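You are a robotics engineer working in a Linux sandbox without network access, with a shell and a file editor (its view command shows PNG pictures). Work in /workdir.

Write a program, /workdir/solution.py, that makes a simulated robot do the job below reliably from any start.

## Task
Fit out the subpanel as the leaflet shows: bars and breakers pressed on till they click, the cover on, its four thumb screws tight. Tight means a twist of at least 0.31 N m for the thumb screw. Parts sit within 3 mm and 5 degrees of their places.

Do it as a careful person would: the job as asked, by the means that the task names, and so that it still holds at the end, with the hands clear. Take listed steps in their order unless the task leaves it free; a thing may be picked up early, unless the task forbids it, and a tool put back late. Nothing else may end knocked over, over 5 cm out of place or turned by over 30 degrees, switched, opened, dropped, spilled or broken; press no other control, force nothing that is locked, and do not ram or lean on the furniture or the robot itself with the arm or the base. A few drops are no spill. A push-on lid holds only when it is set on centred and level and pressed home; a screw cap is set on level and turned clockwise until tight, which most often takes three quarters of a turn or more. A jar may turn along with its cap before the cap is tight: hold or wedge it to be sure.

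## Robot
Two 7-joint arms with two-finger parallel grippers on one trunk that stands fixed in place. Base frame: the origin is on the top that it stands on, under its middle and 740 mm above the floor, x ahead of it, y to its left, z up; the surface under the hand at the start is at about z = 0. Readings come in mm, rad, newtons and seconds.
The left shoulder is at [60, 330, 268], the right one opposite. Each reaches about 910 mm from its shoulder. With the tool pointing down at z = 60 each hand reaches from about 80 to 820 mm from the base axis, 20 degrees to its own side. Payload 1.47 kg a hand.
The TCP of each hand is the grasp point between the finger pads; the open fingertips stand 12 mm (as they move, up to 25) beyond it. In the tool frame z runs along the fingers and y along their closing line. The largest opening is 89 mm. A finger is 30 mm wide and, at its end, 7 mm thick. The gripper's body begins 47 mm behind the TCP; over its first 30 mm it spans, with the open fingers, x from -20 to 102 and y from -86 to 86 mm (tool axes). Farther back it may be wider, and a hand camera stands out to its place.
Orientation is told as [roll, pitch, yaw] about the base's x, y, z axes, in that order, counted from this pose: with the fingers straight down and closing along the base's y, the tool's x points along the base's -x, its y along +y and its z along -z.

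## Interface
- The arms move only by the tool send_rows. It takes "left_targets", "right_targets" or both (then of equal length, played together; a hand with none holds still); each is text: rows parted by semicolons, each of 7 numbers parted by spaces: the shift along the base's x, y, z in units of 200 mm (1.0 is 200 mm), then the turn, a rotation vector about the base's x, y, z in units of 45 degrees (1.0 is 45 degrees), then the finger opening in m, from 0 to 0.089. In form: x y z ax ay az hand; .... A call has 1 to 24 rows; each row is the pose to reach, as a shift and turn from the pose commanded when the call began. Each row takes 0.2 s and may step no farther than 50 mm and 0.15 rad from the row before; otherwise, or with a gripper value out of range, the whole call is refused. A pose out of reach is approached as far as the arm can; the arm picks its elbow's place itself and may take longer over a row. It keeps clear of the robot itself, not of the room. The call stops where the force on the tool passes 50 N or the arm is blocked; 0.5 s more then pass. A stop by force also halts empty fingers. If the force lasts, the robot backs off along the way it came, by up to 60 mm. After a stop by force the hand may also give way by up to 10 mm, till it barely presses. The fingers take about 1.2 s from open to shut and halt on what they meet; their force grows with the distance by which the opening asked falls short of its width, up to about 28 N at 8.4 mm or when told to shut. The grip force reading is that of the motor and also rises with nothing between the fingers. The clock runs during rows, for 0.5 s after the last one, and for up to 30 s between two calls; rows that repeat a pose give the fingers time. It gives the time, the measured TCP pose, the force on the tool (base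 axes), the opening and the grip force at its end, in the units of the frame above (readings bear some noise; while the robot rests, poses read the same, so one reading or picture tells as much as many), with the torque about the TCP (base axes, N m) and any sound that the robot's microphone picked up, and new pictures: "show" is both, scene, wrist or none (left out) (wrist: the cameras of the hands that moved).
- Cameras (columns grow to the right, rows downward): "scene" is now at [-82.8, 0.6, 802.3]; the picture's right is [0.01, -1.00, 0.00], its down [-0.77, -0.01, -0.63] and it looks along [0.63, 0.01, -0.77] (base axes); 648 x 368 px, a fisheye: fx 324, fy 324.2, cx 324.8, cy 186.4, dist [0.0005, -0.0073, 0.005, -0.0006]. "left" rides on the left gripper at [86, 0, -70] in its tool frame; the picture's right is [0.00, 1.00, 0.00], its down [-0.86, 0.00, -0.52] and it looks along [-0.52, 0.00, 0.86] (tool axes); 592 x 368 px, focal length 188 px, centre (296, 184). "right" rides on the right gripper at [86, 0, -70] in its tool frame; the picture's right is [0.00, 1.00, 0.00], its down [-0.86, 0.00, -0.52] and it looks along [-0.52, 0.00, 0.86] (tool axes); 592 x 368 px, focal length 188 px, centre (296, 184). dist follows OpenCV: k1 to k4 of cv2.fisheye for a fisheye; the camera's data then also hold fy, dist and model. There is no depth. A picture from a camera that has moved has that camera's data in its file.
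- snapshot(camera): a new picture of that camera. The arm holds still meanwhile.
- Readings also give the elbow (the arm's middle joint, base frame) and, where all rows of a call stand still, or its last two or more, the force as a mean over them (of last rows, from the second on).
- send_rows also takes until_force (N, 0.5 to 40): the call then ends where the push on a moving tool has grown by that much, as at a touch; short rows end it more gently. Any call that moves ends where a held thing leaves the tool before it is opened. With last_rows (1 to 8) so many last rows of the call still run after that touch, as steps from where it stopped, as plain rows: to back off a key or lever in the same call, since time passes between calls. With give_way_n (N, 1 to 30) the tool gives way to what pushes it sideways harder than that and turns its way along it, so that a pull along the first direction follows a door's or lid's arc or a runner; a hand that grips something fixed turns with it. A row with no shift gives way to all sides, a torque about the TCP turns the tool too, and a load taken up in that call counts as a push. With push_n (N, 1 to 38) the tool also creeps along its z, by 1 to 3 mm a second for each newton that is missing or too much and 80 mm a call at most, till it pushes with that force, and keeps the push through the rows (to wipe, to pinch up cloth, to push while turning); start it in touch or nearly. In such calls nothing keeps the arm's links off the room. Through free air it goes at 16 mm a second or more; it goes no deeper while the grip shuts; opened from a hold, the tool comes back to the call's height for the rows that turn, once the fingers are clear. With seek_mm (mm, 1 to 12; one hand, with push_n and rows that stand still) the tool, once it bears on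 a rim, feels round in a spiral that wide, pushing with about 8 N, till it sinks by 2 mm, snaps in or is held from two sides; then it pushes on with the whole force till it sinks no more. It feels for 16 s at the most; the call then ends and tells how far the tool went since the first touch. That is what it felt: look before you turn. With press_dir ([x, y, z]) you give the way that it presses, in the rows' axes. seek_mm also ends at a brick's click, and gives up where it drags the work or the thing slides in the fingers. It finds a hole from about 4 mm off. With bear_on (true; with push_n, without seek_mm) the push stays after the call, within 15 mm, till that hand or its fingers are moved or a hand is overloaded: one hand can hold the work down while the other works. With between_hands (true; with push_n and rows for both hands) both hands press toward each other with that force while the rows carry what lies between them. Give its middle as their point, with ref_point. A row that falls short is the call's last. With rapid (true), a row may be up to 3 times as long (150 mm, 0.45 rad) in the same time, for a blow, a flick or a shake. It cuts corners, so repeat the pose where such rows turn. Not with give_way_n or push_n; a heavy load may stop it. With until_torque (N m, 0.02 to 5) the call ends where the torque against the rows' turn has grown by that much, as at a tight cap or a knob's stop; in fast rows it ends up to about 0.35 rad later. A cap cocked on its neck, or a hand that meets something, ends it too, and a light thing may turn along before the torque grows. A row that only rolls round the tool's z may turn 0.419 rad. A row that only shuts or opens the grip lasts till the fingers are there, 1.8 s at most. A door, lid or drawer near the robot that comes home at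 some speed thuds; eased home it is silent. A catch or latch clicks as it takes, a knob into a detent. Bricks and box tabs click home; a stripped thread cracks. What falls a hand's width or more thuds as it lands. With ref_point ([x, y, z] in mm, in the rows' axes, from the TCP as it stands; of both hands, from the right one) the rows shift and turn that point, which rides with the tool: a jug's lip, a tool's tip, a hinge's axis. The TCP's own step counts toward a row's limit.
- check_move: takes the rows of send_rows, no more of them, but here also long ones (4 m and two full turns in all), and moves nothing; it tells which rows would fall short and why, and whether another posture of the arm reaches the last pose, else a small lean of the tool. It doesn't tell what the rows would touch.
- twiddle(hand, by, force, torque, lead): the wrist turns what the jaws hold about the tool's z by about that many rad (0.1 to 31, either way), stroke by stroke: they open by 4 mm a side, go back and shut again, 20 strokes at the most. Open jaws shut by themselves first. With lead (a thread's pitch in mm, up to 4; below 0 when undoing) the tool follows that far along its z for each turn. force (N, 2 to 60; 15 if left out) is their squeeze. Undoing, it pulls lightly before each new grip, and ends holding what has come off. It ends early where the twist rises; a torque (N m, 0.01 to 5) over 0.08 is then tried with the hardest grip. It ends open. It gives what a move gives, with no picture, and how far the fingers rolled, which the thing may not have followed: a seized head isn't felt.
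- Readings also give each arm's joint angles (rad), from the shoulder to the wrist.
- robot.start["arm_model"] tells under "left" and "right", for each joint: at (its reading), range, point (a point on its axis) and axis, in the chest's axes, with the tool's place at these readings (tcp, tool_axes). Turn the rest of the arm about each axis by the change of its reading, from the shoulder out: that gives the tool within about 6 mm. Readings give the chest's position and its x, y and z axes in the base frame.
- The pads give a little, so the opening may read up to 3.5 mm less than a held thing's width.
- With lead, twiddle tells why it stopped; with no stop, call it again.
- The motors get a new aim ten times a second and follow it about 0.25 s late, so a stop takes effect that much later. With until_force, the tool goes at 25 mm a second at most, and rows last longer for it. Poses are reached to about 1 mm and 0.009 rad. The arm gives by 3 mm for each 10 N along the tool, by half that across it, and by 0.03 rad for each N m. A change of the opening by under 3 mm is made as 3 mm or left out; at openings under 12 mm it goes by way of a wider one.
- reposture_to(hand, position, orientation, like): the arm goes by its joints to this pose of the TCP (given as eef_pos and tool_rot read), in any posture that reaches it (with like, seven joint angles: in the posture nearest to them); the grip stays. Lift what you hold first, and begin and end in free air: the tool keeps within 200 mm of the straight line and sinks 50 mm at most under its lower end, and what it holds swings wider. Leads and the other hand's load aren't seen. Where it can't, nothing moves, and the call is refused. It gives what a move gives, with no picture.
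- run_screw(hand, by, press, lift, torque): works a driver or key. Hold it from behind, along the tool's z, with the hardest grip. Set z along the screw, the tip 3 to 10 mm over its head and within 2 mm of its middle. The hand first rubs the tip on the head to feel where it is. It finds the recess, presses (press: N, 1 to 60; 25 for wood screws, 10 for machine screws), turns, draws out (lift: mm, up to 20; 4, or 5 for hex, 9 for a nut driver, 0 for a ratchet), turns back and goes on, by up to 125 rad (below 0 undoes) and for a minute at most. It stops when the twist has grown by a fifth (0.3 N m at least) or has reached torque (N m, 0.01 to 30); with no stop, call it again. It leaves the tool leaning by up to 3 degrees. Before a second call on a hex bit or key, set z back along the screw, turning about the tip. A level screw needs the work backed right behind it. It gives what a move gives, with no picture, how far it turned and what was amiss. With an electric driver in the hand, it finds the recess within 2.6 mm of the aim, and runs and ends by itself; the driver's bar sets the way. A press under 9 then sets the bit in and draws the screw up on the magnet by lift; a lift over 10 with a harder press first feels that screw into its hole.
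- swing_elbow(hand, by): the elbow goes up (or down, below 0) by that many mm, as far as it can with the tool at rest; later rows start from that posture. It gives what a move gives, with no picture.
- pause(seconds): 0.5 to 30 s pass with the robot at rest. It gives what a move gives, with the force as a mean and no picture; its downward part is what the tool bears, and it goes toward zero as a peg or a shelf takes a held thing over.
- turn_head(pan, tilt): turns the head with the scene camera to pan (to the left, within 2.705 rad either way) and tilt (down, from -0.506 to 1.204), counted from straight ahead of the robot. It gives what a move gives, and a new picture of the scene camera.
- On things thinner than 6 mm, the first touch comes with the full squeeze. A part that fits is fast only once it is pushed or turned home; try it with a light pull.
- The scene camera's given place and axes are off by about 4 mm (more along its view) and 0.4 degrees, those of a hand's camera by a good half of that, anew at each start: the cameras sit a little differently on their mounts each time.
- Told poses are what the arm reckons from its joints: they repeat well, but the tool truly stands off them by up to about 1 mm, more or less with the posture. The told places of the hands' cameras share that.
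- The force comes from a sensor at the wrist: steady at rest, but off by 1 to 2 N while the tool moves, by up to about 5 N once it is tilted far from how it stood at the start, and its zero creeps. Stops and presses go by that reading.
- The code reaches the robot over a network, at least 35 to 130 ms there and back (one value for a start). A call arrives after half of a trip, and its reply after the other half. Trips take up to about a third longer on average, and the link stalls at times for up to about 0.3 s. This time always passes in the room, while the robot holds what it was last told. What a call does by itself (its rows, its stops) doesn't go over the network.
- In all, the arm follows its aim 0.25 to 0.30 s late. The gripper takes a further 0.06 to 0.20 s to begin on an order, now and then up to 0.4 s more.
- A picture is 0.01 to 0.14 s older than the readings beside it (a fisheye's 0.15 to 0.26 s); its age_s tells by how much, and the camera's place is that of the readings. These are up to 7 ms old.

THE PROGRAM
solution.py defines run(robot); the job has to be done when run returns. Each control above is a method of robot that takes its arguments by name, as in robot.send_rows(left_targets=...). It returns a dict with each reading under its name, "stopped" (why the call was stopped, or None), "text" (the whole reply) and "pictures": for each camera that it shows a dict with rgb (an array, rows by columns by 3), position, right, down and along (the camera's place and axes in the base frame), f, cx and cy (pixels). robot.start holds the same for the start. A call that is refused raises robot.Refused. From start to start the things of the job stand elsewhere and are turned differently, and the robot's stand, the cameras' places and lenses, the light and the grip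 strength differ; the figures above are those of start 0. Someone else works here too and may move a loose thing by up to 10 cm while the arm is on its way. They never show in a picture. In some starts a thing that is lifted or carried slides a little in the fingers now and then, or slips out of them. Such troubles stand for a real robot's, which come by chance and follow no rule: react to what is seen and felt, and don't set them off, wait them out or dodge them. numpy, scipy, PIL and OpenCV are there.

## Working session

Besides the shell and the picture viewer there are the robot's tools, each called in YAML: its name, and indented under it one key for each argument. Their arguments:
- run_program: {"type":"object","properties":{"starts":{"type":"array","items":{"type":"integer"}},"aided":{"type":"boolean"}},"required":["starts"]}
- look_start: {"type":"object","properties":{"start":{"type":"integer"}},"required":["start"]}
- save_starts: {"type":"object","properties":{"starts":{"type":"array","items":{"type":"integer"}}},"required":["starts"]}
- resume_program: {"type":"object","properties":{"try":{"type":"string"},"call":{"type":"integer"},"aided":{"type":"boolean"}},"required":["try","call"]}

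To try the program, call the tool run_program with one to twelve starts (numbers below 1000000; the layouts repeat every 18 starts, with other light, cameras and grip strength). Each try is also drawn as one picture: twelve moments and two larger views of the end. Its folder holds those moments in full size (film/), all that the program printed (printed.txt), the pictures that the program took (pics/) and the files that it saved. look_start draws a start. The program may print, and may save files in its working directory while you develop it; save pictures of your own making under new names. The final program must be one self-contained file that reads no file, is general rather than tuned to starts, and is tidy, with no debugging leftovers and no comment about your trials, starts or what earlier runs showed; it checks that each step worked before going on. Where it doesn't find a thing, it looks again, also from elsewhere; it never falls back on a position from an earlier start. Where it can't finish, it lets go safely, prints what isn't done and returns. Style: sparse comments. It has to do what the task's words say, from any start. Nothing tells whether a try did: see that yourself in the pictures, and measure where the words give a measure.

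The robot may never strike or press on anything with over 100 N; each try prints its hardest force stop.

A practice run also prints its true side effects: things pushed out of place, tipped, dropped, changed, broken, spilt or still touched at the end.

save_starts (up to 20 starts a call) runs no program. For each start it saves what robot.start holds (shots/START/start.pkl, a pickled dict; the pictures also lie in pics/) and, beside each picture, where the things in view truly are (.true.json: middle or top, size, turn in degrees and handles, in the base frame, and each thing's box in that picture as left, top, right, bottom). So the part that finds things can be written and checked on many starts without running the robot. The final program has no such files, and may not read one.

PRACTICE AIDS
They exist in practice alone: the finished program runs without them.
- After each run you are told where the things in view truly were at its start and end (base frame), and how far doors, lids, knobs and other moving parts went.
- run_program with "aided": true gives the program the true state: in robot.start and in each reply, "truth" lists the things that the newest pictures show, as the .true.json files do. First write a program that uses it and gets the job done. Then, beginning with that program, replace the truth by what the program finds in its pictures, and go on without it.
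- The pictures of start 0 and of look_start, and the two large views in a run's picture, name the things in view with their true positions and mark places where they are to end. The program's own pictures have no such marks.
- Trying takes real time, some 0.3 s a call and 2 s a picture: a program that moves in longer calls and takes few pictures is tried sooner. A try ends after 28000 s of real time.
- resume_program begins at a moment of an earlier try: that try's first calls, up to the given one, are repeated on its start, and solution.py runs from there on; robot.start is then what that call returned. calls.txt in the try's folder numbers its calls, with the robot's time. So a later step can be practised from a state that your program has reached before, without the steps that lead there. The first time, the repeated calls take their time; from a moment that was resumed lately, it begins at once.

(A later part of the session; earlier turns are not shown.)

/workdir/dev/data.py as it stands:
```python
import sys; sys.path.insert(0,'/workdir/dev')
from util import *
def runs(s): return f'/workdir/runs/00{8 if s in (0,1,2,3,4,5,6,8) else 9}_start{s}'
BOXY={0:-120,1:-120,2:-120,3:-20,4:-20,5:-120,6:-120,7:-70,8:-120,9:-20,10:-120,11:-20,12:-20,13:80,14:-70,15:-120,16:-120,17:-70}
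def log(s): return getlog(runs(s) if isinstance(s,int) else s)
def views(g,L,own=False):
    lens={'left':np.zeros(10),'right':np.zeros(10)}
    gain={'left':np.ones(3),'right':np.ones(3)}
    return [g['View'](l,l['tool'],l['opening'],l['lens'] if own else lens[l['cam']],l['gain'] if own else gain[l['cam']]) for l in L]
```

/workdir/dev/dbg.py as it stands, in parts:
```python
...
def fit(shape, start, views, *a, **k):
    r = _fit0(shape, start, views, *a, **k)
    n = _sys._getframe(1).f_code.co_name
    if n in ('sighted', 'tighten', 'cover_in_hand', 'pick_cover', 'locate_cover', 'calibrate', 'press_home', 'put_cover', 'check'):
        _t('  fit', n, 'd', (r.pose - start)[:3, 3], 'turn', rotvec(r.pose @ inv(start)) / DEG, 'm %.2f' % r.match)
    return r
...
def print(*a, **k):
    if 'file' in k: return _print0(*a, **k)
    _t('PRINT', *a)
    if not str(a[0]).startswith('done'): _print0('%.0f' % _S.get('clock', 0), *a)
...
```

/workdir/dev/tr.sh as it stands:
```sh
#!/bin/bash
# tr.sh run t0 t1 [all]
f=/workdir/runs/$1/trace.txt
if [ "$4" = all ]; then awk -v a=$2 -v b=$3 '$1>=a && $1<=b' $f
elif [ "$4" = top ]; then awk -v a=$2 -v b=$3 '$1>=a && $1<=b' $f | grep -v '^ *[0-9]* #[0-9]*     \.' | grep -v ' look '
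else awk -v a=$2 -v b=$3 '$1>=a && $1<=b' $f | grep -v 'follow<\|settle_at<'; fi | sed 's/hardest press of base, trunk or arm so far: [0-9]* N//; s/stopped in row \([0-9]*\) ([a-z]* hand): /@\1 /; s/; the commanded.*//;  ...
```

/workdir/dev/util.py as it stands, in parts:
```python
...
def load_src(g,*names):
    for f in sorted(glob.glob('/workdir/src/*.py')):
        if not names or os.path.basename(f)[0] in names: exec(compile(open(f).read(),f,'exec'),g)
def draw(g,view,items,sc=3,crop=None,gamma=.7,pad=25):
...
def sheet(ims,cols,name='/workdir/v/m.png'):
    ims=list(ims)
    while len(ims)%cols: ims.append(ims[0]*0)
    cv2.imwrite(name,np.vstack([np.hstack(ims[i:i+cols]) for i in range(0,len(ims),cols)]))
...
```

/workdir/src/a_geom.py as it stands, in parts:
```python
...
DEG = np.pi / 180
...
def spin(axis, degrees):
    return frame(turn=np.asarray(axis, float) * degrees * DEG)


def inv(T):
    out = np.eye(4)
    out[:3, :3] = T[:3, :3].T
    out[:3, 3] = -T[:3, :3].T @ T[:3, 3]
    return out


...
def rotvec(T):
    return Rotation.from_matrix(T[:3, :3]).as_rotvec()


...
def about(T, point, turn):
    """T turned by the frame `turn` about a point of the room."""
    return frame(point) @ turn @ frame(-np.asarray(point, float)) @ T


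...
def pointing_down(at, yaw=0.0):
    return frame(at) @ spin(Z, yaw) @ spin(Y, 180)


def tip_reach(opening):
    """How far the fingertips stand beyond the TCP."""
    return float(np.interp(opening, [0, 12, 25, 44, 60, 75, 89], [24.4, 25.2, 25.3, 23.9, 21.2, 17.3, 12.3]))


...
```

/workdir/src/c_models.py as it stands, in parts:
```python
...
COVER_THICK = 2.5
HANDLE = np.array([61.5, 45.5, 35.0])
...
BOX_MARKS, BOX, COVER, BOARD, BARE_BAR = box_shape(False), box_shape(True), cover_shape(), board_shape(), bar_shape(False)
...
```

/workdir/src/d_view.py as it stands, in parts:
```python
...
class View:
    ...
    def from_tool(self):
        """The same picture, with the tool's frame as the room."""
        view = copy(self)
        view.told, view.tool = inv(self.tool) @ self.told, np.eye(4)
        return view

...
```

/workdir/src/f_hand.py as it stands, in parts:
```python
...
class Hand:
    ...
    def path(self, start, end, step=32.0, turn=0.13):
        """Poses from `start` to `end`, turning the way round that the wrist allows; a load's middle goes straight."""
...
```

```bash
cd /workdir && python3 - <<'E'
import cv2,numpy as np
a=[cv2.imread(f'runs/012_start7/film/{n}.png') for n in ('02_102s','03_167s','06_525s','09_1159s')]
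print(a[0].shape)
cv2.imwrite('v/m.png',np.vstack([np.hstack(a[:2]),np.hstack(a[2:])]))
E
dev/tr.sh 012_start7 66 92 all
```

```text
(400, 640, 3)
 67 #39  l follow<travel<view_from<survey [593.8 213 189.9] ln [0 0] yaw 90 F [-0.1 -0.1 0.1] op 88.9
 67 #40 look 15 l view_from<survey<prepare
 67 #40 SURVEY cpu 12 board [484.1 274.1 0 ] tilt 0 yaw 8.7
 67 #40 green [362 343.9 17.7] tilt 0 yaw 8.9
 67 #40 red [505.5 167.5 17.7] tilt 0 yaw 8.7
 67 #40 red [391.5 150.2 17.7] tilt 0 yaw 8.8
 67 #40 red [489.3 274.3 17.7] tilt 0 yaw 8.6
 67 #40 blue [497.4 220.8 17.7] tilt 0 yaw 8.7
 67 #40 blue [481 327.7 17.7] tilt 0 yaw 8.8
 67 #40 blue [372.5 274.9 17.7] tilt 0 yaw 8.5
 67 #40 white [472.8 381.1 17.7] tilt 0 yaw 8.9
 67 #40 white [382.1 212.4 17.7] tilt 0 yaw 8.6
 67 #40 screw [577.4 257.9 6.7] tilt 0 yaw 0.4
 67 #40 screw [568.4 317 6.7] tilt 0 yaw 0.3
 67 #40 screw [559.6 376.3 6.7] tilt 0 yaw 1.1
 67 #40 screw [688.8 118.4 0 ] tilt 0 yaw -0.9
 67 #40 copper [634 232 17.7] tilt 0 yaw 8.8
 67 #40 silver [636 338.5 17.7] tilt 0 yaw -6.5
 67 #40 PRINT done: finding the box and the parts
 67 #40 INSTALL silver [-72 45 29.6]
 82 #41  l follow<travel<view_from<close_views [636.4 339.9 129.9] ln [0 0] yaw 90 F [-0.2 0.4 0 ] op 88.9 the left upper arm leant on something, up to 6 N
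 82 #42 look 16 l view_from<close_views<inspect<locate
 85 #43  l follow<travel<view_from<close_views [636 337.7 130.4] ln [ 0 0] yaw 180 F [-0.2 0.2 0.1] op 88.9
 85 #44 look 17 l view_from<close_views<inspect<locate
 85 #44 INSPECT silver [636 338.5 23.5] -> [635.7 338.9 17.7] tilt 0 yaw -6.7 cpu 1
 85 #44 PLAN silver [635.7 338.9 17.7] tilt 0 yaw -6.7 -> [425.9 -25 29.6] tilt 0 yaw 179.8 left cost 8 w 12 op 24 rel 17 g [ 0 0 28] leans 0 0 cpu 0.5
 90 #45  l follow<travel<pick [636.2 339.7 128 ] ln [0 0] yaw -97 F [-0.2 0.1 0.3] op 24.4
 92 #46  l lower<travel<pick [636 339.4 91.1] ln [0 0] yaw -97 F [-0.3 0.2 0.2] op 24.4
 92 #47 look 18 l pick
 92 #47 fit pick d [-0.2 -0.1 0 ] turn [0 0 0.1] m 0.87
```

View /workdir/v/m.png

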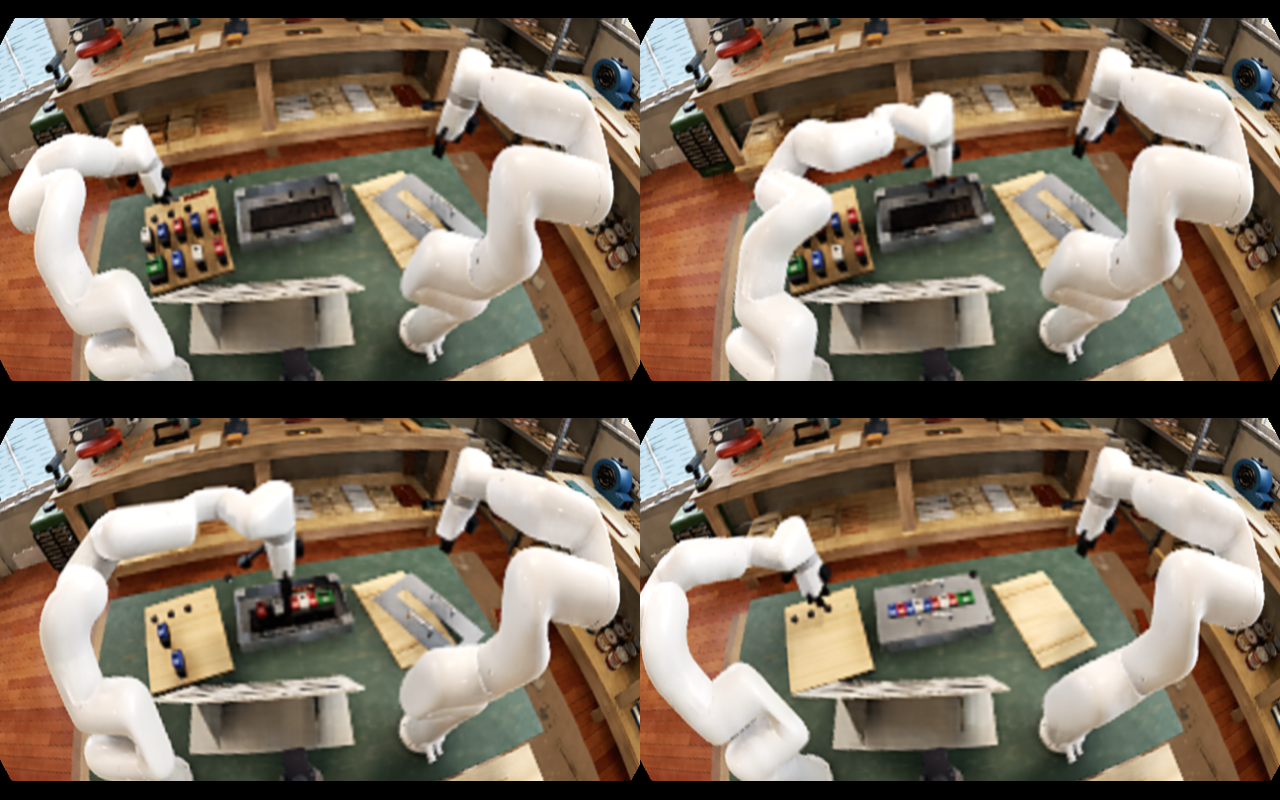

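```bash
cd /workdir && python3 - <<'E'
import json,glob
for s in range(18):
    names={}
    for f in glob.glob(f'shots/{s}/pics/*.true.json'):
        d=json.load(open(f))
        for t in (d if isinstance(d,list) else d.get('things',d)):
            names[t['name']]=t
    print(s,[(n,t.get('centre') or t.get('middle'),t.get('size'),t.get('yaw')) for n,t in names.items() if not any(k in n for k in ('breaker','bar','screw','cover'))])
E
cat dev/leaf.py | head -30; cat runs/012_start7/film/*.json 2>/dev/null | head -3; cat shots/7/pics/000_scene.json
```

```text
0 []
1 []
2 []
3 []
4 []
5 []
6 []
7 []
8 []
9 []
10 []
11 []
12 []
13 []
14 []
15 []
16 []
17 []
import pickle,cv2,numpy as np,sys
sys.path.insert(0,'dev')
from base import *
L=pickle.load(open('runs/004_start0/log.pkl','rb'))
def proj(p,X):
    d=X-p['position']; z=d@p['along']
    return (p['cx']+p['f']*(d@p['right'])/z).astype(np.float32),(p['cy']+p['f']*(d@p['down'])/z).astype(np.float32)
Y=rz(np.radians(-5)); c=np.array([199,-26,133.]); t=np.radians(35)
n=Y@[np.cos(t),0,np.sin(t)]; up=Y@[-np.sin(t),0,np.cos(t)]; side=Y@[0,1,0]
k=0;T={}
for v,us in ((90,(125,0,-125)),(-5,(-125,0,125)),(-90,(125,0,-125))):
    for u in us:
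        U,V=np.meshgrid(np.arange(-75,75,.25)+u,np.arange(55,-55,-.25)+v-10)
        X=c+U[...,None]*side+V[...,None]*up
        T[v,u]=cv2.remap(L[k]['rgb'],*proj(L[k],X),cv2.INTER_CUBIC);k+=1
cv2.imwrite('v/m.png',np.vstack([np.hstack([T[v,u] for u in(-125,0,125)]) for v in (90,-5,-90)])[...,::-1])
{"position": [-85.5, -17.2, 801.3], "right": [-0.2254, -0.9743, 0.0], "down": [-0.7615, 0.1762, -0.6238], "along": [0.6077, -0.1406, -0.7816], "f": 324.0, "cx": 324.8, "cy": 186.4, "fy": 324.2, "dist": [0.0005, -0.0073, 0.005, -0.0006], "model": "fisheye", "age_s": 0.192}
```

```bash
cd /workdir && python3 - <<'E'
import cv2,numpy as np
a=[cv2.putText(cv2.resize(cv2.imread(f'shots/{s}/pics/000_scene.png'),(486,276)),str(s),(5,20),0,.7,(0,255,255),2) for s in (0,3,4,7,9,11,12,13,14,17,6,8)]
cv2.imwrite('v/m.png',np.vstack([np.hstack(a[i:i+3]) for i in range(0,12,3)]))
E
```

```text
(no output)
```

View /workdir/v/m.png

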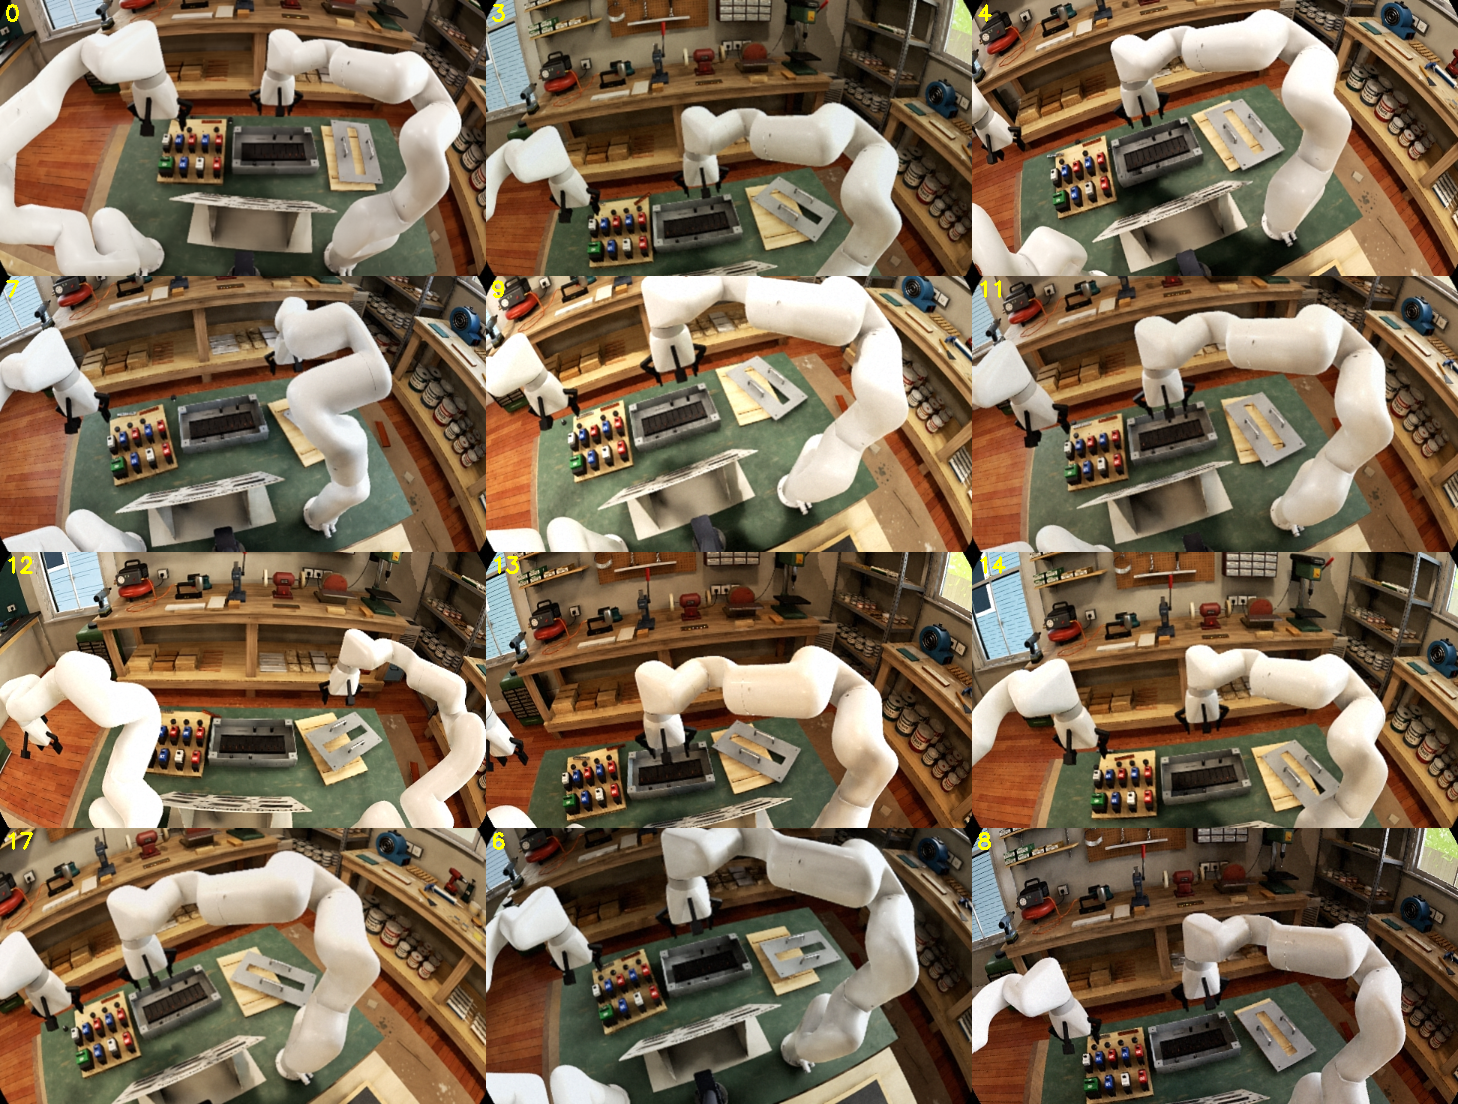

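```bash
cd /workdir && dev/tr.sh 012_start8 200 262; echo; dev/tr.sh 012_start8 545 610
```

```text
 200 #121  r lower<travel<press_home [ 572.9 -164.7 82.1] ln [0 0] yaw -90 F [-0.6 0.1 -0.3] op 0.0
 203 #122  r lower<press_home [ 572.8 -164.8 67.4] ln [0 0] yaw -90 F [-1 -0.1 0.2] op 0.0 @15 TOUCH
 204 #123  r slide<press<press_home [ 573.2 -164.7 67.2] ln [0 0] yaw -90 F [-5.4 -2 9.7] op 0.0
 205 #124  r slide<press<press_home [ 573 -164.7 67 ] ln [0 0] yaw -90 F [-5.5 -1.4 16.1] op 0.0
 205 #125  r slide<press<press_home [ 572.2 -164.7 66.2] ln [0 -1] yaw -90 F [-6.5 -1.7 22.3] op 0.0 heard: snap
 206 #126  r slide<press_home [ 568.2 -166.6 82 ] ln [0 0] yaw -90 F [-0.5 0 -0.4] op 0.0
 206 #126 PRINT done: copper bar
 206 #126 INSTALL white [ 0 38.1 14.2]
 206 #126 PLAN white [366.2 157 17.7] tilt 0 yaw -0.1 -> [498.7 -82 14.2] tilt 0 yaw -0.1 right cost 0 w 44 op 56 rel 54 g [ 0 0 72.4] leans 0 0 cpu 0.4
 211 #129 look 26 r pick
 211 #129 fit pick d [-0.6 -0.4 0 ] turn [0 0 0.4] m 0.75
 220 #135  r lower<pick [365.3 156.9 90.4] ln [0 0] yaw -90 F [-0.6 -0.1 -0.2] op 56.0
 222 #136  r grip<pick [365.4 157.1 90.6] ln [0 0] yaw -89 F [-0.6 0 0 ] op 44.0
 228 #139  r lower<travel<put [499.4 -81.6 158 ] ln [0 0] yaw -90 F [-0.5 -0.1 -1.2] op 44.0
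 228 #140 look 27 r put
 228 #140 in_hand d [-0.1 0 -0.2] turn [0 0.6 0 ] m 0.52
 228 #140 fit sighted d [-0.2 0.5 0 ] turn [0 0 0.4] m 0.80
 238 #146  r lower<put [497.9 -80.6 91.6] ln [0 0] yaw -90 F [-1 -0.2 -0.3] op 44.0 @22 TOUCH
 239 #147  r grip<release<put [498 -80.6 91.6] ln [0 0] yaw -90 F [-0.4 0 0.1] op 54.4
 244 #150  r lower<travel<press_home [485.3 -81.8 110.3] ln [0 0] yaw -180 F [-0.5 0.1 -0.2] op 0.0
 246 #151  r lower<press_home [485.5 -81.6 104.3] ln [0 0] yaw -180 F [-0.3 0 0.3] op 0.0 @7 TOUCH
 246 #151 PRINT white: it does not sit in its place; trying again
 246 #151 LET GO
 249 #154 look 28 r view_from<close_views<inspect<locate
 252 #156 look 29 r view_from<close_views<inspect<locate
 252 #156 INSPECT white [498.7 -82 46.4] -> [498.3 -81.4 15.8] tilt 0 yaw 1.0 cpu 1
 257 #158  r lower<travel<press_home [485.7 -82.3 109.7] ln [0 0] yaw 180 F [-0.5 0 -0.3] op 0.0
 260 #160  r lower<press_home [485 -81.7 104.5] ln [ 0 0] yaw -180 F [-0.5 -0.3 0.4] op 0.0 @9 TOUCH
 260 #160 PRINT white: it does not sit in its place; trying again
 260 #160 LET GO

 547 #316  r lower<pick [366 93.4 90.2] ln [0 0] yaw -89 F [-0.6 -0.4 -0.7] op 56.0
 549 #317  r grip<pick [366.1 93.4 90.4] ln [0 0] yaw -89 F [-0.6 -0.4 -0.5] op 44.0
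 554 #320  r lower<travel<put [ 499.2 -132.9 157.8] ln [0 0] yaw -91 F [-0.8 -0.3 -2 ] op 44.0
 554 #321 look 50 r put
 554 #321 in_hand d [-0.2 0 0.5] turn [ 0 0.6 0 ] m 0.38
 554 #321 fit sighted d [-0.2 0.7 0 ] turn [0 0 0.4] m 0.79
 564 #327  r lower<put [ 498.2 -130.8 96.7] ln [-1 0] yaw -90 F [-0.6 -0.5 -1.2] op 44.0 @21 TOUCH
 565 #328  r grip<release<put [ 498.4 -130.8 96.7] ln [-1 0] yaw -90 F [-0.9 -0.3 -0.6] op 54.4
 570 #331  r lower<travel<press_home [ 484 -132.8 110 ] ln [0 0] yaw 180 F [-0.7 -0.3 -0.5] op 0.0
 573 #332  r lower<press_home [ 485.5 -132.4 104.3] ln [ 0 0] yaw 180 F [-0.9 -0.1 -0.1] op 0.0 @10 TOUCH
 573 #332 PRINT red: it does not sit in its place; trying again
 573 #332 LET GO
 575 #335 look 51 r view_from<close_views<inspect<locate
 578 #337 look 52 r view_from<close_views<inspect<locate
 578 #337 INSPECT red [ 498.6 -132.8 46.4] -> [ 498.6 -131.9 15.8] tilt 0 yaw -0.3 cpu 1
 584 #339  r lower<travel<press_home [ 484.4 -132.6 110.2] ln [ 0 0] yaw 180 F [-0.8 -0.2 -0.4] op 0.0
 586 #340  r lower<press_home [ 485.5 -132.5 104.1] ln [ 0 0] yaw 180 F [-0.8 -0.5 0.3] op 0.0 @10 TOUCH
 586 #340 PRINT red: it does not sit in its place; trying again
 586 #340 LET GO
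 588 #343 look 53 r view_from<close_views<inspect<locate
 592 #345 look 54 r view_from<close_views<inspect<locate
 592 #345 INSPECT red [ 498.6 -132.8 46.4] -> [ 499.1 -132 15.4] tilt 0 yaw 0.2 cpu 1
 597 #347  r lower<travel<press_home [ 484.9 -132.6 110.2] ln [0 0] yaw -180 F [-0.9 -0.6 -0.8] op 0.0
 601 #348  r lower<press_home [ 485.2 -132.4 95.3] ln [0 0] yaw -180 F [-0.8 -0.8 -0.1] op 0.0 @15 TOUCH
 602 #349  r slide<press<press_home [ 485.4 -132 95.2] ln [0 0] yaw -180 F [-5 -2.4 9.5] op 0.0
 602 #350  r slide<press<press_home [ 485 -131.4 95.1] ln [ 0 0] yaw 180 F [-5.8 -2.4 17.2] op 0.0
 603 #351  r slide<press<press_home [ 484.5 -132.7 94 ] ln [ 0 0] yaw -180 F [-6.6 -3.3 24.2] op 0.0 heard: snap
 604 #352  r slide<press_home [ 480.2 -134.4 109.8] ln [0 0] yaw -180 F [-0.7 -0.6 -0.7] op 0.0
 604 #352 PRINT done: red breaker in slot 5
 604 #352 INSTALL red [ 0 88.9 14.2]
 604 #352 PLAN red [481.3 202.3 17.7] tilt 0 yaw 0.4 -> [498.8 -31.2 14.2] tilt 0 yaw -0.1 left cost 4 w 44 op 56 rel 54 g [ 0 0 72.4] leans 0 0 cpu 0.3
```

```bash
cd /workdir && dev/tr.sh 012_start13 622 700;  dev/tr.sh 012_start3 795 870
```

```text
 625 #392  l lower<travel<press_home [484.2 193 110.4] ln [ 0 0] yaw -180 F [ 0.1 0.1 -0.1] op 0.0
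 630 #394  l lower<press_home [483.7 194.2 95.5] ln [ 0 0] yaw -180 F [-0.3 0.1 0.6] op 0.0 @15 TOUCH
 630 #395  l slide<press<press_home [484.1 194 95.3] ln [ 0 0] yaw -180 F [-5.1 2 11.5] op 0.0
 631 #396  l slide<press<press_home [484 194 95.1] ln [0 0] yaw 180 F [-6.8 2.9 21.5] op 0.0
 632 #397  l slide<press<press_home [483.7 194.6 94.1] ln [0 -1] yaw 180 F [-4.7 2.6 27.6] op 0.0 heard: snap
 633 #398  l slide<press_home [479.2 195.5 109.9] ln [ 0 0] yaw 180 F [-0.1 0 -0.1] op 0.0
 633 #398 PRINT done: blue breaker in slot 10
 633 #398 INSTALL cover
 639 #402 look 49 r view_from<locate_cover<install_cover
 642 #404 look 50 r view_from<locate_cover<install_cover
 642 #404 fit locate_cover d [ 0 -0.3 0 ] turn [-0.1 -0.1 0 ] m 0.94
 642 #404 COVER [ 532.8 -291.8 20.1] tilt 0 yaw 132.0
 646 #406  r lower<travel<pick_cover [ 519.3 -220.9 99.7] ln [0 0] yaw -138 F [0.5 0.4 0.5] op 35.7
 646 #407 look 51 r pick_cover<install_cover
 646 #407 fit pick_cover d [0.6 0.1 0 ] turn [ 0 0 0] m 0.86
 655 #413  r lower<pick_cover<install_cover [ 520.3 -220.5 50.6] ln [0 0] yaw -138 F [0.3 0.3 0.2] op 35.7
 656 #414  r grip<pick_cover<install_cover [ 520.2 -220.4 50.6] ln [0 0] yaw -138 F [0.2 0.3 0.1] op 10.1
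 659 #416 look 52 r pick_cover<install_cover
 659 #416 fit cover_in_hand d [0.5 3.2 5.4] turn [-1.5 6.4 -4.1] m 0.34
 659 #416 PRINT cover: it does not show in the hand; trying again
 659 #416 LET GO
 664 #417  r lower<let_go<install_cover [ 519.8 -220.6 82.2] ln [0 0] yaw -138 F [ 0.7 0.1 -1.4] op 10.1
 668 #418  r lower<let_go<install_cover [ 519.8 -220.6 51.9] ln [0 -1] yaw -138 F [-1 0.3 -0.4] op 10.1 @15 TOUCH
 669 #419  r grip<release<let_go<install_cover [ 520.7 -220.3 51.8] ln [0 0] yaw -138 F [0.2 0.2 0.1] op 15.5
 672 #422 look 53 r view_from<locate_cover<install_cover
 676 #424 look 54 r view_from<locate_cover<install_cover
 676 #424 fit locate_cover d [0.2 0.1 0.2] turn [-0.1 -0.1 0 ] m 0.95
 676 #424 COVER [ 530.3 -294.2 19.9] tilt 0 yaw 130.9
 680 #426  r lower<travel<pick_cover [ 519.6 -222.8 99.7] ln [0 0] yaw -139 F [0.3 0.3 0.3] op 35.9
 680 #427 look 55 r pick_cover<install_cover
 680 #427 fit pick_cover d [0.5 0.4 0 ] turn [0 0 0] m 0.87
 689 #433  r lower<pick_cover<install_cover [ 519.2 -222.2 49.9] ln [0 0] yaw -139 F [0.3 0.4 0.2] op 35.9
 691 #434  r grip<pick_cover<install_cover [ 519.1 -222.1 49.8] ln [0 0] yaw -139 F [0 0.5 0.2] op 10.1
 694 #436 look 56 r pick_cover<install_cover
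 694 #436 fit cover_in_hand d [-0.8 -1.3 1.8] turn [-1.2 4.6 0.6] m 0.23
 694 #436 PRINT cover: it does not show in the hand; trying again
 694 #436 LET GO
 698 #437  r lower<let_go<install_cover [ 519.1 -222.1 81.3] ln [0 0] yaw -139 F [ 0.2 -0.6 -2.2] op 10.1
 795 #491  l slide<press<press_home [485.8 94 96.3] ln [0 0] yaw -180 F [-2.7 1.2 10.5] op 0.0
 795 #492  l slide<press<press_home [485.7 94.1 96.1] ln [0 0] yaw -180 F [-6.1 2.2 21 ] op 0.0
 796 #493  l slide<press<press_home [484.7 94.6 95.1] ln [0 0] yaw 180 F [-5.7 1.8 28.5] op 0.0 heard: snap
 797 #494  l slide<press_home [480.7 95.4 111.4] ln [0 0] yaw -180 F [0.6 0.7 0.5] op 0.0
 797 #494 PRINT done: blue breaker in slot 10
 797 #494 INSTALL cover
 804 #498 look 64 r view_from<locate_cover<install_cover
 807 #500 look 65 r view_from<locate_cover<install_cover
 807 #500 fit locate_cover d [-0.1 0.2 -0.4] turn [-0.2 0.1 -0.1] m 0.88
 807 #500 COVER [ 483.3 -447.3 20.2] tilt 0 yaw 121.5
 811 #502  r lower<travel<pick_cover [ 483.7 -374.9 99.2] ln [0 0] yaw -149 F [0.4 0.1 1.5] op 36.0
 811 #503 look 66 r pick_cover<install_cover
 811 #503 fit pick_cover d [-0.1 0.4 0 ] turn [0 0 0] m 0.87
 821 #509  r lower<pick_cover<install_cover [ 482.8 -374.3 48.8] ln [0 0] yaw -149 F [ 0.4 -0.1 1.7] op 36.0
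 822 #510  r grip<pick_cover<install_cover [ 482.8 -374.4 48.8] ln [0 0] yaw -149 F [ 0.2 -0.3 1.9] op 9.9
 825 #512 look 67 r pick_cover<install_cover
 825 #512 fit cover_in_hand d [0.9 1.6 2.9] turn [-1.2 5.5 -1.3] m 0.40
 825 #512 PRINT cover: it does not show in the hand; trying again
 825 #512 LET GO
 830 #513  r lower<let_go<install_cover [ 483.2 -374.1 81.9] ln [0 0] yaw -149 F [ 0.2 0 -3.8] op 9.9
 832 #514  r lower<let_go<install_cover [ 482.5 -374.1 62.1] ln [0 0] yaw -148 F [-0.1 0 -3.4] op 9.9 @10 TOUCH
 834 #515  r grip<release<let_go<install_cover [ 482.8 -374.2 62.4] ln [0 0] yaw -148 F [ 0.5 -0.1 1.2] op 15.7
 838 #518 look 68 r view_from<locate_cover<install_cover
 842 #520 look 69 r view_from<locate_cover<install_cover
 842 #520 fit locate_cover d [ 0 0.1 -0.5] turn [0 0.1 -0.1] m 0.88
 842 #520 COVER [ 482.9 -445.2 20.4] tilt 0 yaw 121.0
 846 #522  r lower<travel<pick_cover [ 483.9 -373.2 99.1] ln [0 0] yaw -149 F [0.3 0.3 1.1] op 36.0
 846 #523 look 70 r pick_cover<install_cover
 846 #523 fit pick_cover d [-0.5 0.3 0 ] turn [0 0 0] m 0.85
 856 #529  r lower<pick_cover<install_cover [ 483.1 -372.4 48.8] ln [0 0] yaw -149 F [ 0.1 -0.3 1.1] op 36.0
 857 #530  r grip<pick_cover<install_cover [ 482.9 -372.3 49.7] ln [0 0] yaw -149 F [ 0.3 -0.5 1 ] op 9.9
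 860 #532 look 71 r pick_cover<install_cover
 860 #532 fit cover_in_hand d [0.6 2.3 5.8] turn [-1.5 8.5 -2.5] m 0.34
 860 #532 PRINT cover: it does not show in the hand; trying again
 860 #532 LET GO
 865 #533  r lower<let_go<install_cover [ 482.5 -372.1 81.9] ln [0 0] yaw -149 F [ 0 -0.2 -1 ] op 9.9
 868 #534  r lower<let_go<install_cover [ 482.4 -372.4 51.7] ln [0 0] yaw -149 F [-0.6 -0.2 -0.4] op 9.9 @14 TOUCH
 869 #535  r grip<release<let_go<install_cover [ 483.3 -372 52.4] ln [0 0] yaw -149 F [0 0.1 1.3] op 15.7
```

```bash
cd /workdir && cat > dev/k1.py <<'E'
import sys; sys.path.insert(0,'dev')
from data import *
g={}; load_src(g); globals().update({k:v for k,v in g.items() if not k.startswith('__')})
ims=[]
for s in (13,3,0,6):
    L=log(f'runs/012_start{s}'); V=views(g,L,True); n=0
    for i,l in enumerate(L):
        if l['tag'].startswith('pick_cover') and l['opening']<15:
            v=V[i].from_tool()
            grasp=pointing_down((-HANDLE[0], 38, COVER_THICK + 2 + tip_reach(10)), -90)
            res=[]
            for a in (1,-1):
              grasp=pointing_down((a*HANDLE[0], 38, COVER_THICK + 2 + tip_reach(10)), -90)
              for sag in (0,6,12,18,24):
                f=fit(COVER,about(inv(grasp),(0,0,5),spin(Y,sag)),[v],'xyzabc',(10,8,6,4,3,2,1.5)); res.append((f.match,a,sag,f.pose,grasp))
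            m,a,sag,T,grasp=max(res,key=lambda r:r[0])
            print(s,i,'%.2f'%m,a,(T-inv(grasp))[:3,3],rotvec(T@grasp)/DEG,['%.2f'%r[0] for r in res if r[1]==a])
            n+=1
            if n==1: ims.append(draw(g,v,[(COVER,T)],sc=1.3))
sheet(ims,2)
E
timeout 500 python3 -u dev/k1.py
```

```text
13 52 0.90 -1 [ 4.02 -0.16 14.02] [ 0.77 15.42  0.56] ['0.22', '0.38', '0.90', '0.81', '0.43']
13 56 0.89 -1 [ 4.27  0.25 14.14] [ 0.73 16.84  0.59] ['0.22', '0.34', '0.89', '0.81', '0.56']
13 60 0.91 -1 [ 3.07 -0.28 13.15] [ 0.68 15.12  0.62] ['0.24', '0.34', '0.91', '0.81', '0.41']
13 64 0.91 -1 [ 3.34 -0.15 13.5 ] [ 0.7  15.21  0.57] ['0.23', '0.35', '0.91', '0.82', '0.45']
13 68 0.91 -1 [1.75 0.68 8.48] [ 0.35 10.78  0.12] ['0.23', '0.91', '0.91', '0.82', '0.15']
13 72 0.92 -1 [ 3.11  0.06 12.59] [ 0.66 14.35  0.51] ['0.25', '0.34', '0.92', '0.92', '0.31']
13 76 0.92 -1 [ 4.11  0.35 13.22] [ 0.59 16.02  0.51] ['0.22', '0.34', '0.92', '0.92', '0.83']
13 80 0.92 -1 [ 3.89 -0.23 13.36] [ 0.62 15.94  0.57] ['0.25', '0.38', '0.92', '0.92', '0.83']
3 67 0.97 -1 [1.83 0.65 7.49] [0.22 9.06 0.09] ['0.38', '0.97', '0.87', '0.97', '0.14']
3 71 0.86 -1 [ 7.04  0.11 11.46] [ 0.44 15.1   0.5 ] ['0.21', '0.35', '0.86', '0.85', '0.83']
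3 75 0.95 -1 [2.08 0.25 8.7 ] [ 0.15 10.76  0.05] ['0.34', '0.95', '0.87', '0.84', '0.30']
3 82 0.80 -1 [ 3.57 -0.4  14.25] [ 0.59 16.03  0.77] ['0.26', '0.29', '0.80', '0.71', '0.70']
3 86 0.94 -1 [ 3.19 -0.29 11.99] [ 0.54 13.35  0.61] ['0.34', '0.37', '0.94', '0.85', '0.10']
3 90 0.72 -1 [ 7.27 -0.88 12.87] [ 0.67 15.92  0.81] ['0.17', '0.27', '0.72', '0.72', '0.68']
3 94 0.71 -1 [ 6.15 -0.48 10.05] [ 0.49 12.62  0.59] ['0.20', '0.64', '0.71', '0.71', '0.16']
0 61 0.89 -1 [2.24 0.34 8.48] [ 0.36 10.66 -0.  ] ['0.31', '0.86', '0.89', '0.73', '0.19']
0 65 0.84 -1 [ 7.17 -0.06 11.74] [ 0.6  15.66  0.25] ['0.30', '0.26', '0.84', '0.83', '0.31']
0 69 0.93 -1 [ 4.38  0.03 12.8 ] [ 0.65 15.89  0.26] ['0.27', '0.28', '0.93', '0.84', '0.20']
0 73 0.83 -1 [ 6.88  0.22 11.57] [ 0.66 15.33  0.32] ['0.29', '0.27', '0.83', '0.83', '0.18']
0 77 0.85 -1 [ 0.74 -0.87 -0.09] [0.83 3.16 0.57] ['0.85', '0.85', '0.85', '0.30', '0.17']
6 56 0.97 1 [ 1.64  0.73 10.62] [-0.74 10.82 -0.95] ['0.36', '0.46', '0.97', '0.85', '0.30']
6 64 0.91 -1 [ 2.53 -0.51  9.49] [ 0.52 10.91  0.66] ['0.46', '0.80', '0.91', '0.81', '0.39']
```

View /workdir/v/m.png

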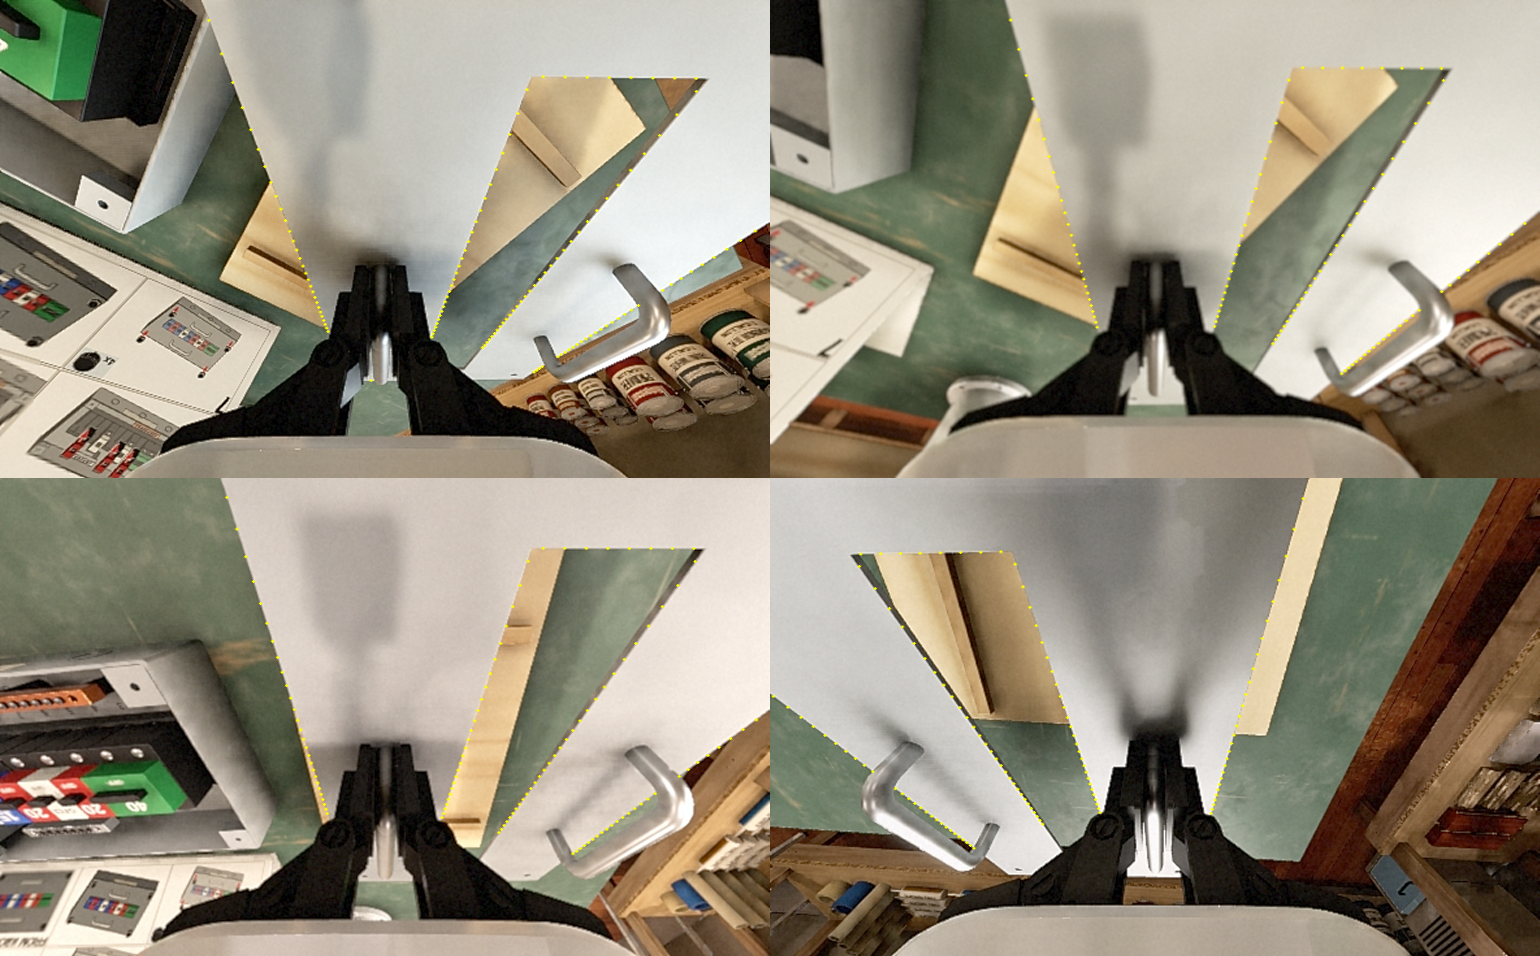

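```bash
cd /workdir && for s in 0 3 6 7 8 13; do echo "== $s"; awk '/INSTALL/{k=$4} /grip<pick/{first=1} /in_hand d/&&!/cover/{ if(first){print $1,k,$0}; first=0}' runs/012_start$s/trace.txt | sed 's/#[0-9]*//; s/in_hand//; s/  */ /g' | awk '{ $3=""; print}' | python3 -c "
import sys,re
out=[]
for l in sys.stdin:
    n=[float(x) for x in re.findall(r'-?\d+\.\d*',l)]; w=l.split()
    out.append('%s %s (%.1f %.1f %.0f° %.2f)'%(w[0],w[1][:3],n[0],n[2],n[4],n[6]))
print('; '.join(out))"; done; grep -h -B4 'slipped' runs/012_*/trace.txt | grep 'left the' | sed 's/  */ /g' | cut -c1-150
```

```text
== 0
145 sil (-0.7 -0.2 -0° 0.82); 198 cop (-0.5 -0.3 -0° 0.91); 248 whi (-0.0 -0.7 -1° 0.50); 298 whi (-0.4 0.2 -0° 0.73); 404 gre (0.7 -0.3 0° 0.58); 450 red (0.9 0.3 1° 0.47); 491 red (1.5 -0.2 1° 0.46); 577 red (-0.6 0.1 -0° 0.66); 658 blu (-1.2 -0.0 -1° 0.56); 722 blu (0.3 0.3 0° 0.54); 780 blu (0.5 0.2 0° 0.59); 1065 scr (-0.4 0.1 0° 0.83); 1103 scr (7.3 -0.7 12° 0.65); 1308 scr (1.0 0.3 -0° 0.73); 1414 scr (-0.5 0.2 0° 0.86); 1557 scr (-0.8 0.1 0° 0.85); 1666 scr (0.5 0.2 0° 0.79); 1766 scr (0.8 0.2 0° 0.74); 1861 scr (-0.3 0.1 -0° 0.73); 1964 scr (0.0 0.1 -0° 0.77); 2056 scr (0.0 0.2 -0° 0.75); 2156 scr (-0.5 0.0 -0° 0.73); 2259 scr (0.3 0.2 0° 0.70); 2357 scr (-0.3 0.3 0° 0.82); 2459 scr (0.1 0.1 0° 0.71); 2556 scr (1.6 0.1 -0° 0.58); 2653 scr (1.5 0.2 0° 0.60); 2700 scr (0.4 5.1 0° 0.50)
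== 3
146 sil (0.3 -0.4 -1° 0.78); 196 cop (-0.0 -0.3 -1° 0.71); 241 whi (-0.1 -0.8 -0° 0.69); 284 whi (0.3 -0.5 0° 0.68); 339 gre (1.3 -1.6 1° 0.59); 460 red (0.3 -1.2 -0° 0.58); 547 red (-0.3 -0.2 1° 0.58); 591 red (-0.0 -0.5 0° 0.62); 631 blu (-0.9 -0.4 -0° 0.57); 686 blu (0.1 -0.0 0° 0.52); 751 blu (1.3 -1.0 1° 0.57)
== 6
133 sil (-1.0 5.0 0° 0.71); 187 cop (0.2 -0.1 0° 0.72); 238 whi (-0.8 -0.4 -0° 0.72); 292 whi (0.5 -0.0 0° 0.64); 372 gre (-0.0 -0.1 0° 0.51); 420 red (1.1 0.1 1° 0.60); 491 red (-0.2 -0.3 0° 0.50); 543 red (-0.1 -0.3 0° 0.59); 590 blu (-1.0 -0.1 0° 0.52); 657 blu (-0.1 0.1 1° 0.59); 722 blu (-0.4 0.1 0° 0.50); 891 scr (-0.4 0.2 0° 0.65); 935 scr (-8.0 4.5 -12° 0.58); 1013 scr (3.2 0.1 0° 0.74); 1054 scr (-0.1 -0.0 -0° 0.78); 1111 scr (0.8 -0.0 0° 0.60); 1166 scr (2.9 0.1 -0° 0.37); 1284 scr (-0.4 -0.0 -0° 0.31); 1506 scr (0.7 -0.0 -0° 0.60); 1638 scr (-1.1 4.1 12° 0.49); 1761 scr (-1.2 -0.1 -0° 0.44); 1884 scr (-1.5 -0.1 0° 0.43); 2005 scr (-8.6 4.7 -12° 0.54)
== 7
113 sil (0.3 0.2 -0° 0.66); 166 cop (-0.0 -0.1 -0° 0.72); 217 whi (-1.2 -0.3 -1° 0.50); 267 whi (-0.2 -0.1 -1° 0.69); 327 gre (-0.2 -0.0 -0° 0.59); 374 red (-1.3 0.3 0° 0.54); 429 red (-1.1 0.3 -0° 0.47); 480 red (0.5 0.1 0° 0.68); 527 blu (0.5 0.1 0° 0.61); 615 blu (-0.3 -0.1 0° 0.64); 750 blu (-0.2 -0.1 -0° 0.54); 799 blu (0.5 -0.2 1° 0.63); 929 scr (-0.1 0.2 0° 0.74); 965 scr (-5.4 4.9 -0° 0.72); 1180 scr (-0.7 0.1 0° 0.91); 1360 scr (-0.3 0.1 0° 0.73); 1560 scr (-0.5 0.3 0° 0.86)
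== 8
111 sil (-0.8 -0.0 -0° 0.45); 177 cop (-0.5 -0.0 -0° 0.73); 228 whi (-0.1 -0.2 1° 0.52); 411 whi (1.0 -0.7 1° 0.44); 466 gre (0.7 -1.0 1° 0.50); 509 red (0.3 -0.3 0° 0.41); 554 red (-0.2 0.5 1° 0.38); 630 red (-0.4 0.1 0° 0.55); 674 blu (1.5 -0.1 2° 0.48); 740 blu (1.4 -0.2 2° 0.44); 904 blu (0.9 0.2 2° 0.52)
== 13
112 sil (0.4 -0.6 -1° 0.78); 158 cop (0.2 -0.4 -1° 0.80); 209 whi (-0.3 -0.6 -0° 0.72); 258 whi (-0.5 -0.5 -0° 0.62); 303 gre (0.6 -0.4 0° 0.63); 359 red (0.9 -0.1 1° 0.63); 416 red (0.2 -0.2 0° 0.54); 455 red (0.4 -0.8 -0° 0.74); 496 blu (1.0 0.1 1° 0.59); 551 blu (0.2 -0.5 0° 0.57); 596 blu (0.7 -0.4 0° 0.57)
 103 #51 . l follow<rise<pick<carry [661.7 296.9 129.5] ln [ 3. 19.] yaw -140 F [ 0.1 0.8 -0.3] op 0.0 stopped in row 4 (left hand): the held thing le
 357 #196 . r follow<rise<pick<carry [400.6 292.5 176.2] ln [15. -0.] yaw -89 F [-0.5 -0.1 -1.2] op 25.7 stopped in row 4 (right hand): the held thing
 630 #367 . l follow<rise<pick<carry [516.3 155. 174.9] ln [ 0. -0.] yaw -90 F [-0.3 1. -0.7] op 18.3 stopped in row 4 (left hand): the held thing lef
1524 #882 . l follow<travel<put<carry [505.1 130.2 145.9] ln [0. 0.] yaw 178 F [-0.5 -0.2 -0.4] op 0.0 heard: thud stopped in row 11 (left hand): the 
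2754 #1897 . r settle_at<go<put<carry [ 417. -264.2 114.2] ln [ 0. -1.] yaw -150 F [-0.4 -0.8 -1.1] op 0.0 stopped in row 1 (right hand): the held thi
 108 #57 . l follow<travel<put<carry [596.5 299.2 132.7] ln [ 0. -0.] yaw -100 F [-0.5 0.5 -0.1] op 0.0 stopped in row 5 (left hand): the held thing l
 932 #572 . r follow<rise<pick_cover<install_cover [ 474.4 -516.5 95.6] ln [-1. -0.] yaw 29 F [0.1 0.2 0.6] op 0.0 stopped in row 7 (right hand): the 
 342 #175 . r follow<rise<pick<carry [369.8 284.6 176. ] ln [15. 2.] yaw -80 F [ 0.1 -0.3 0.1] op 23.6 stopped in row 4 (right hand): the held thing l
 459 #241 . r follow<rise<pick<carry [515.9 114.4 174.7] ln [ 0. -0.] yaw -80 F [ 0.2 -0.3 0.1] op 2.0 stopped in row 4 (right hand): the held thing l
 382 #217 . l follow<rise<pick<carry [479.8 309.6 176.8] ln [-0. -0.] yaw -90 F [-0.1 -0.2 -0.2] op 29.6 stopped in row 4 (left hand): the held thing 
 841 #516 . r follow<travel<put<carry [476.5 -7.8 177.7] ln [ 0. -0.] yaw -90 F [-0.4 -1.1 -0.8] op 1.6 stopped in row 9 (right hand): the held thing 
```

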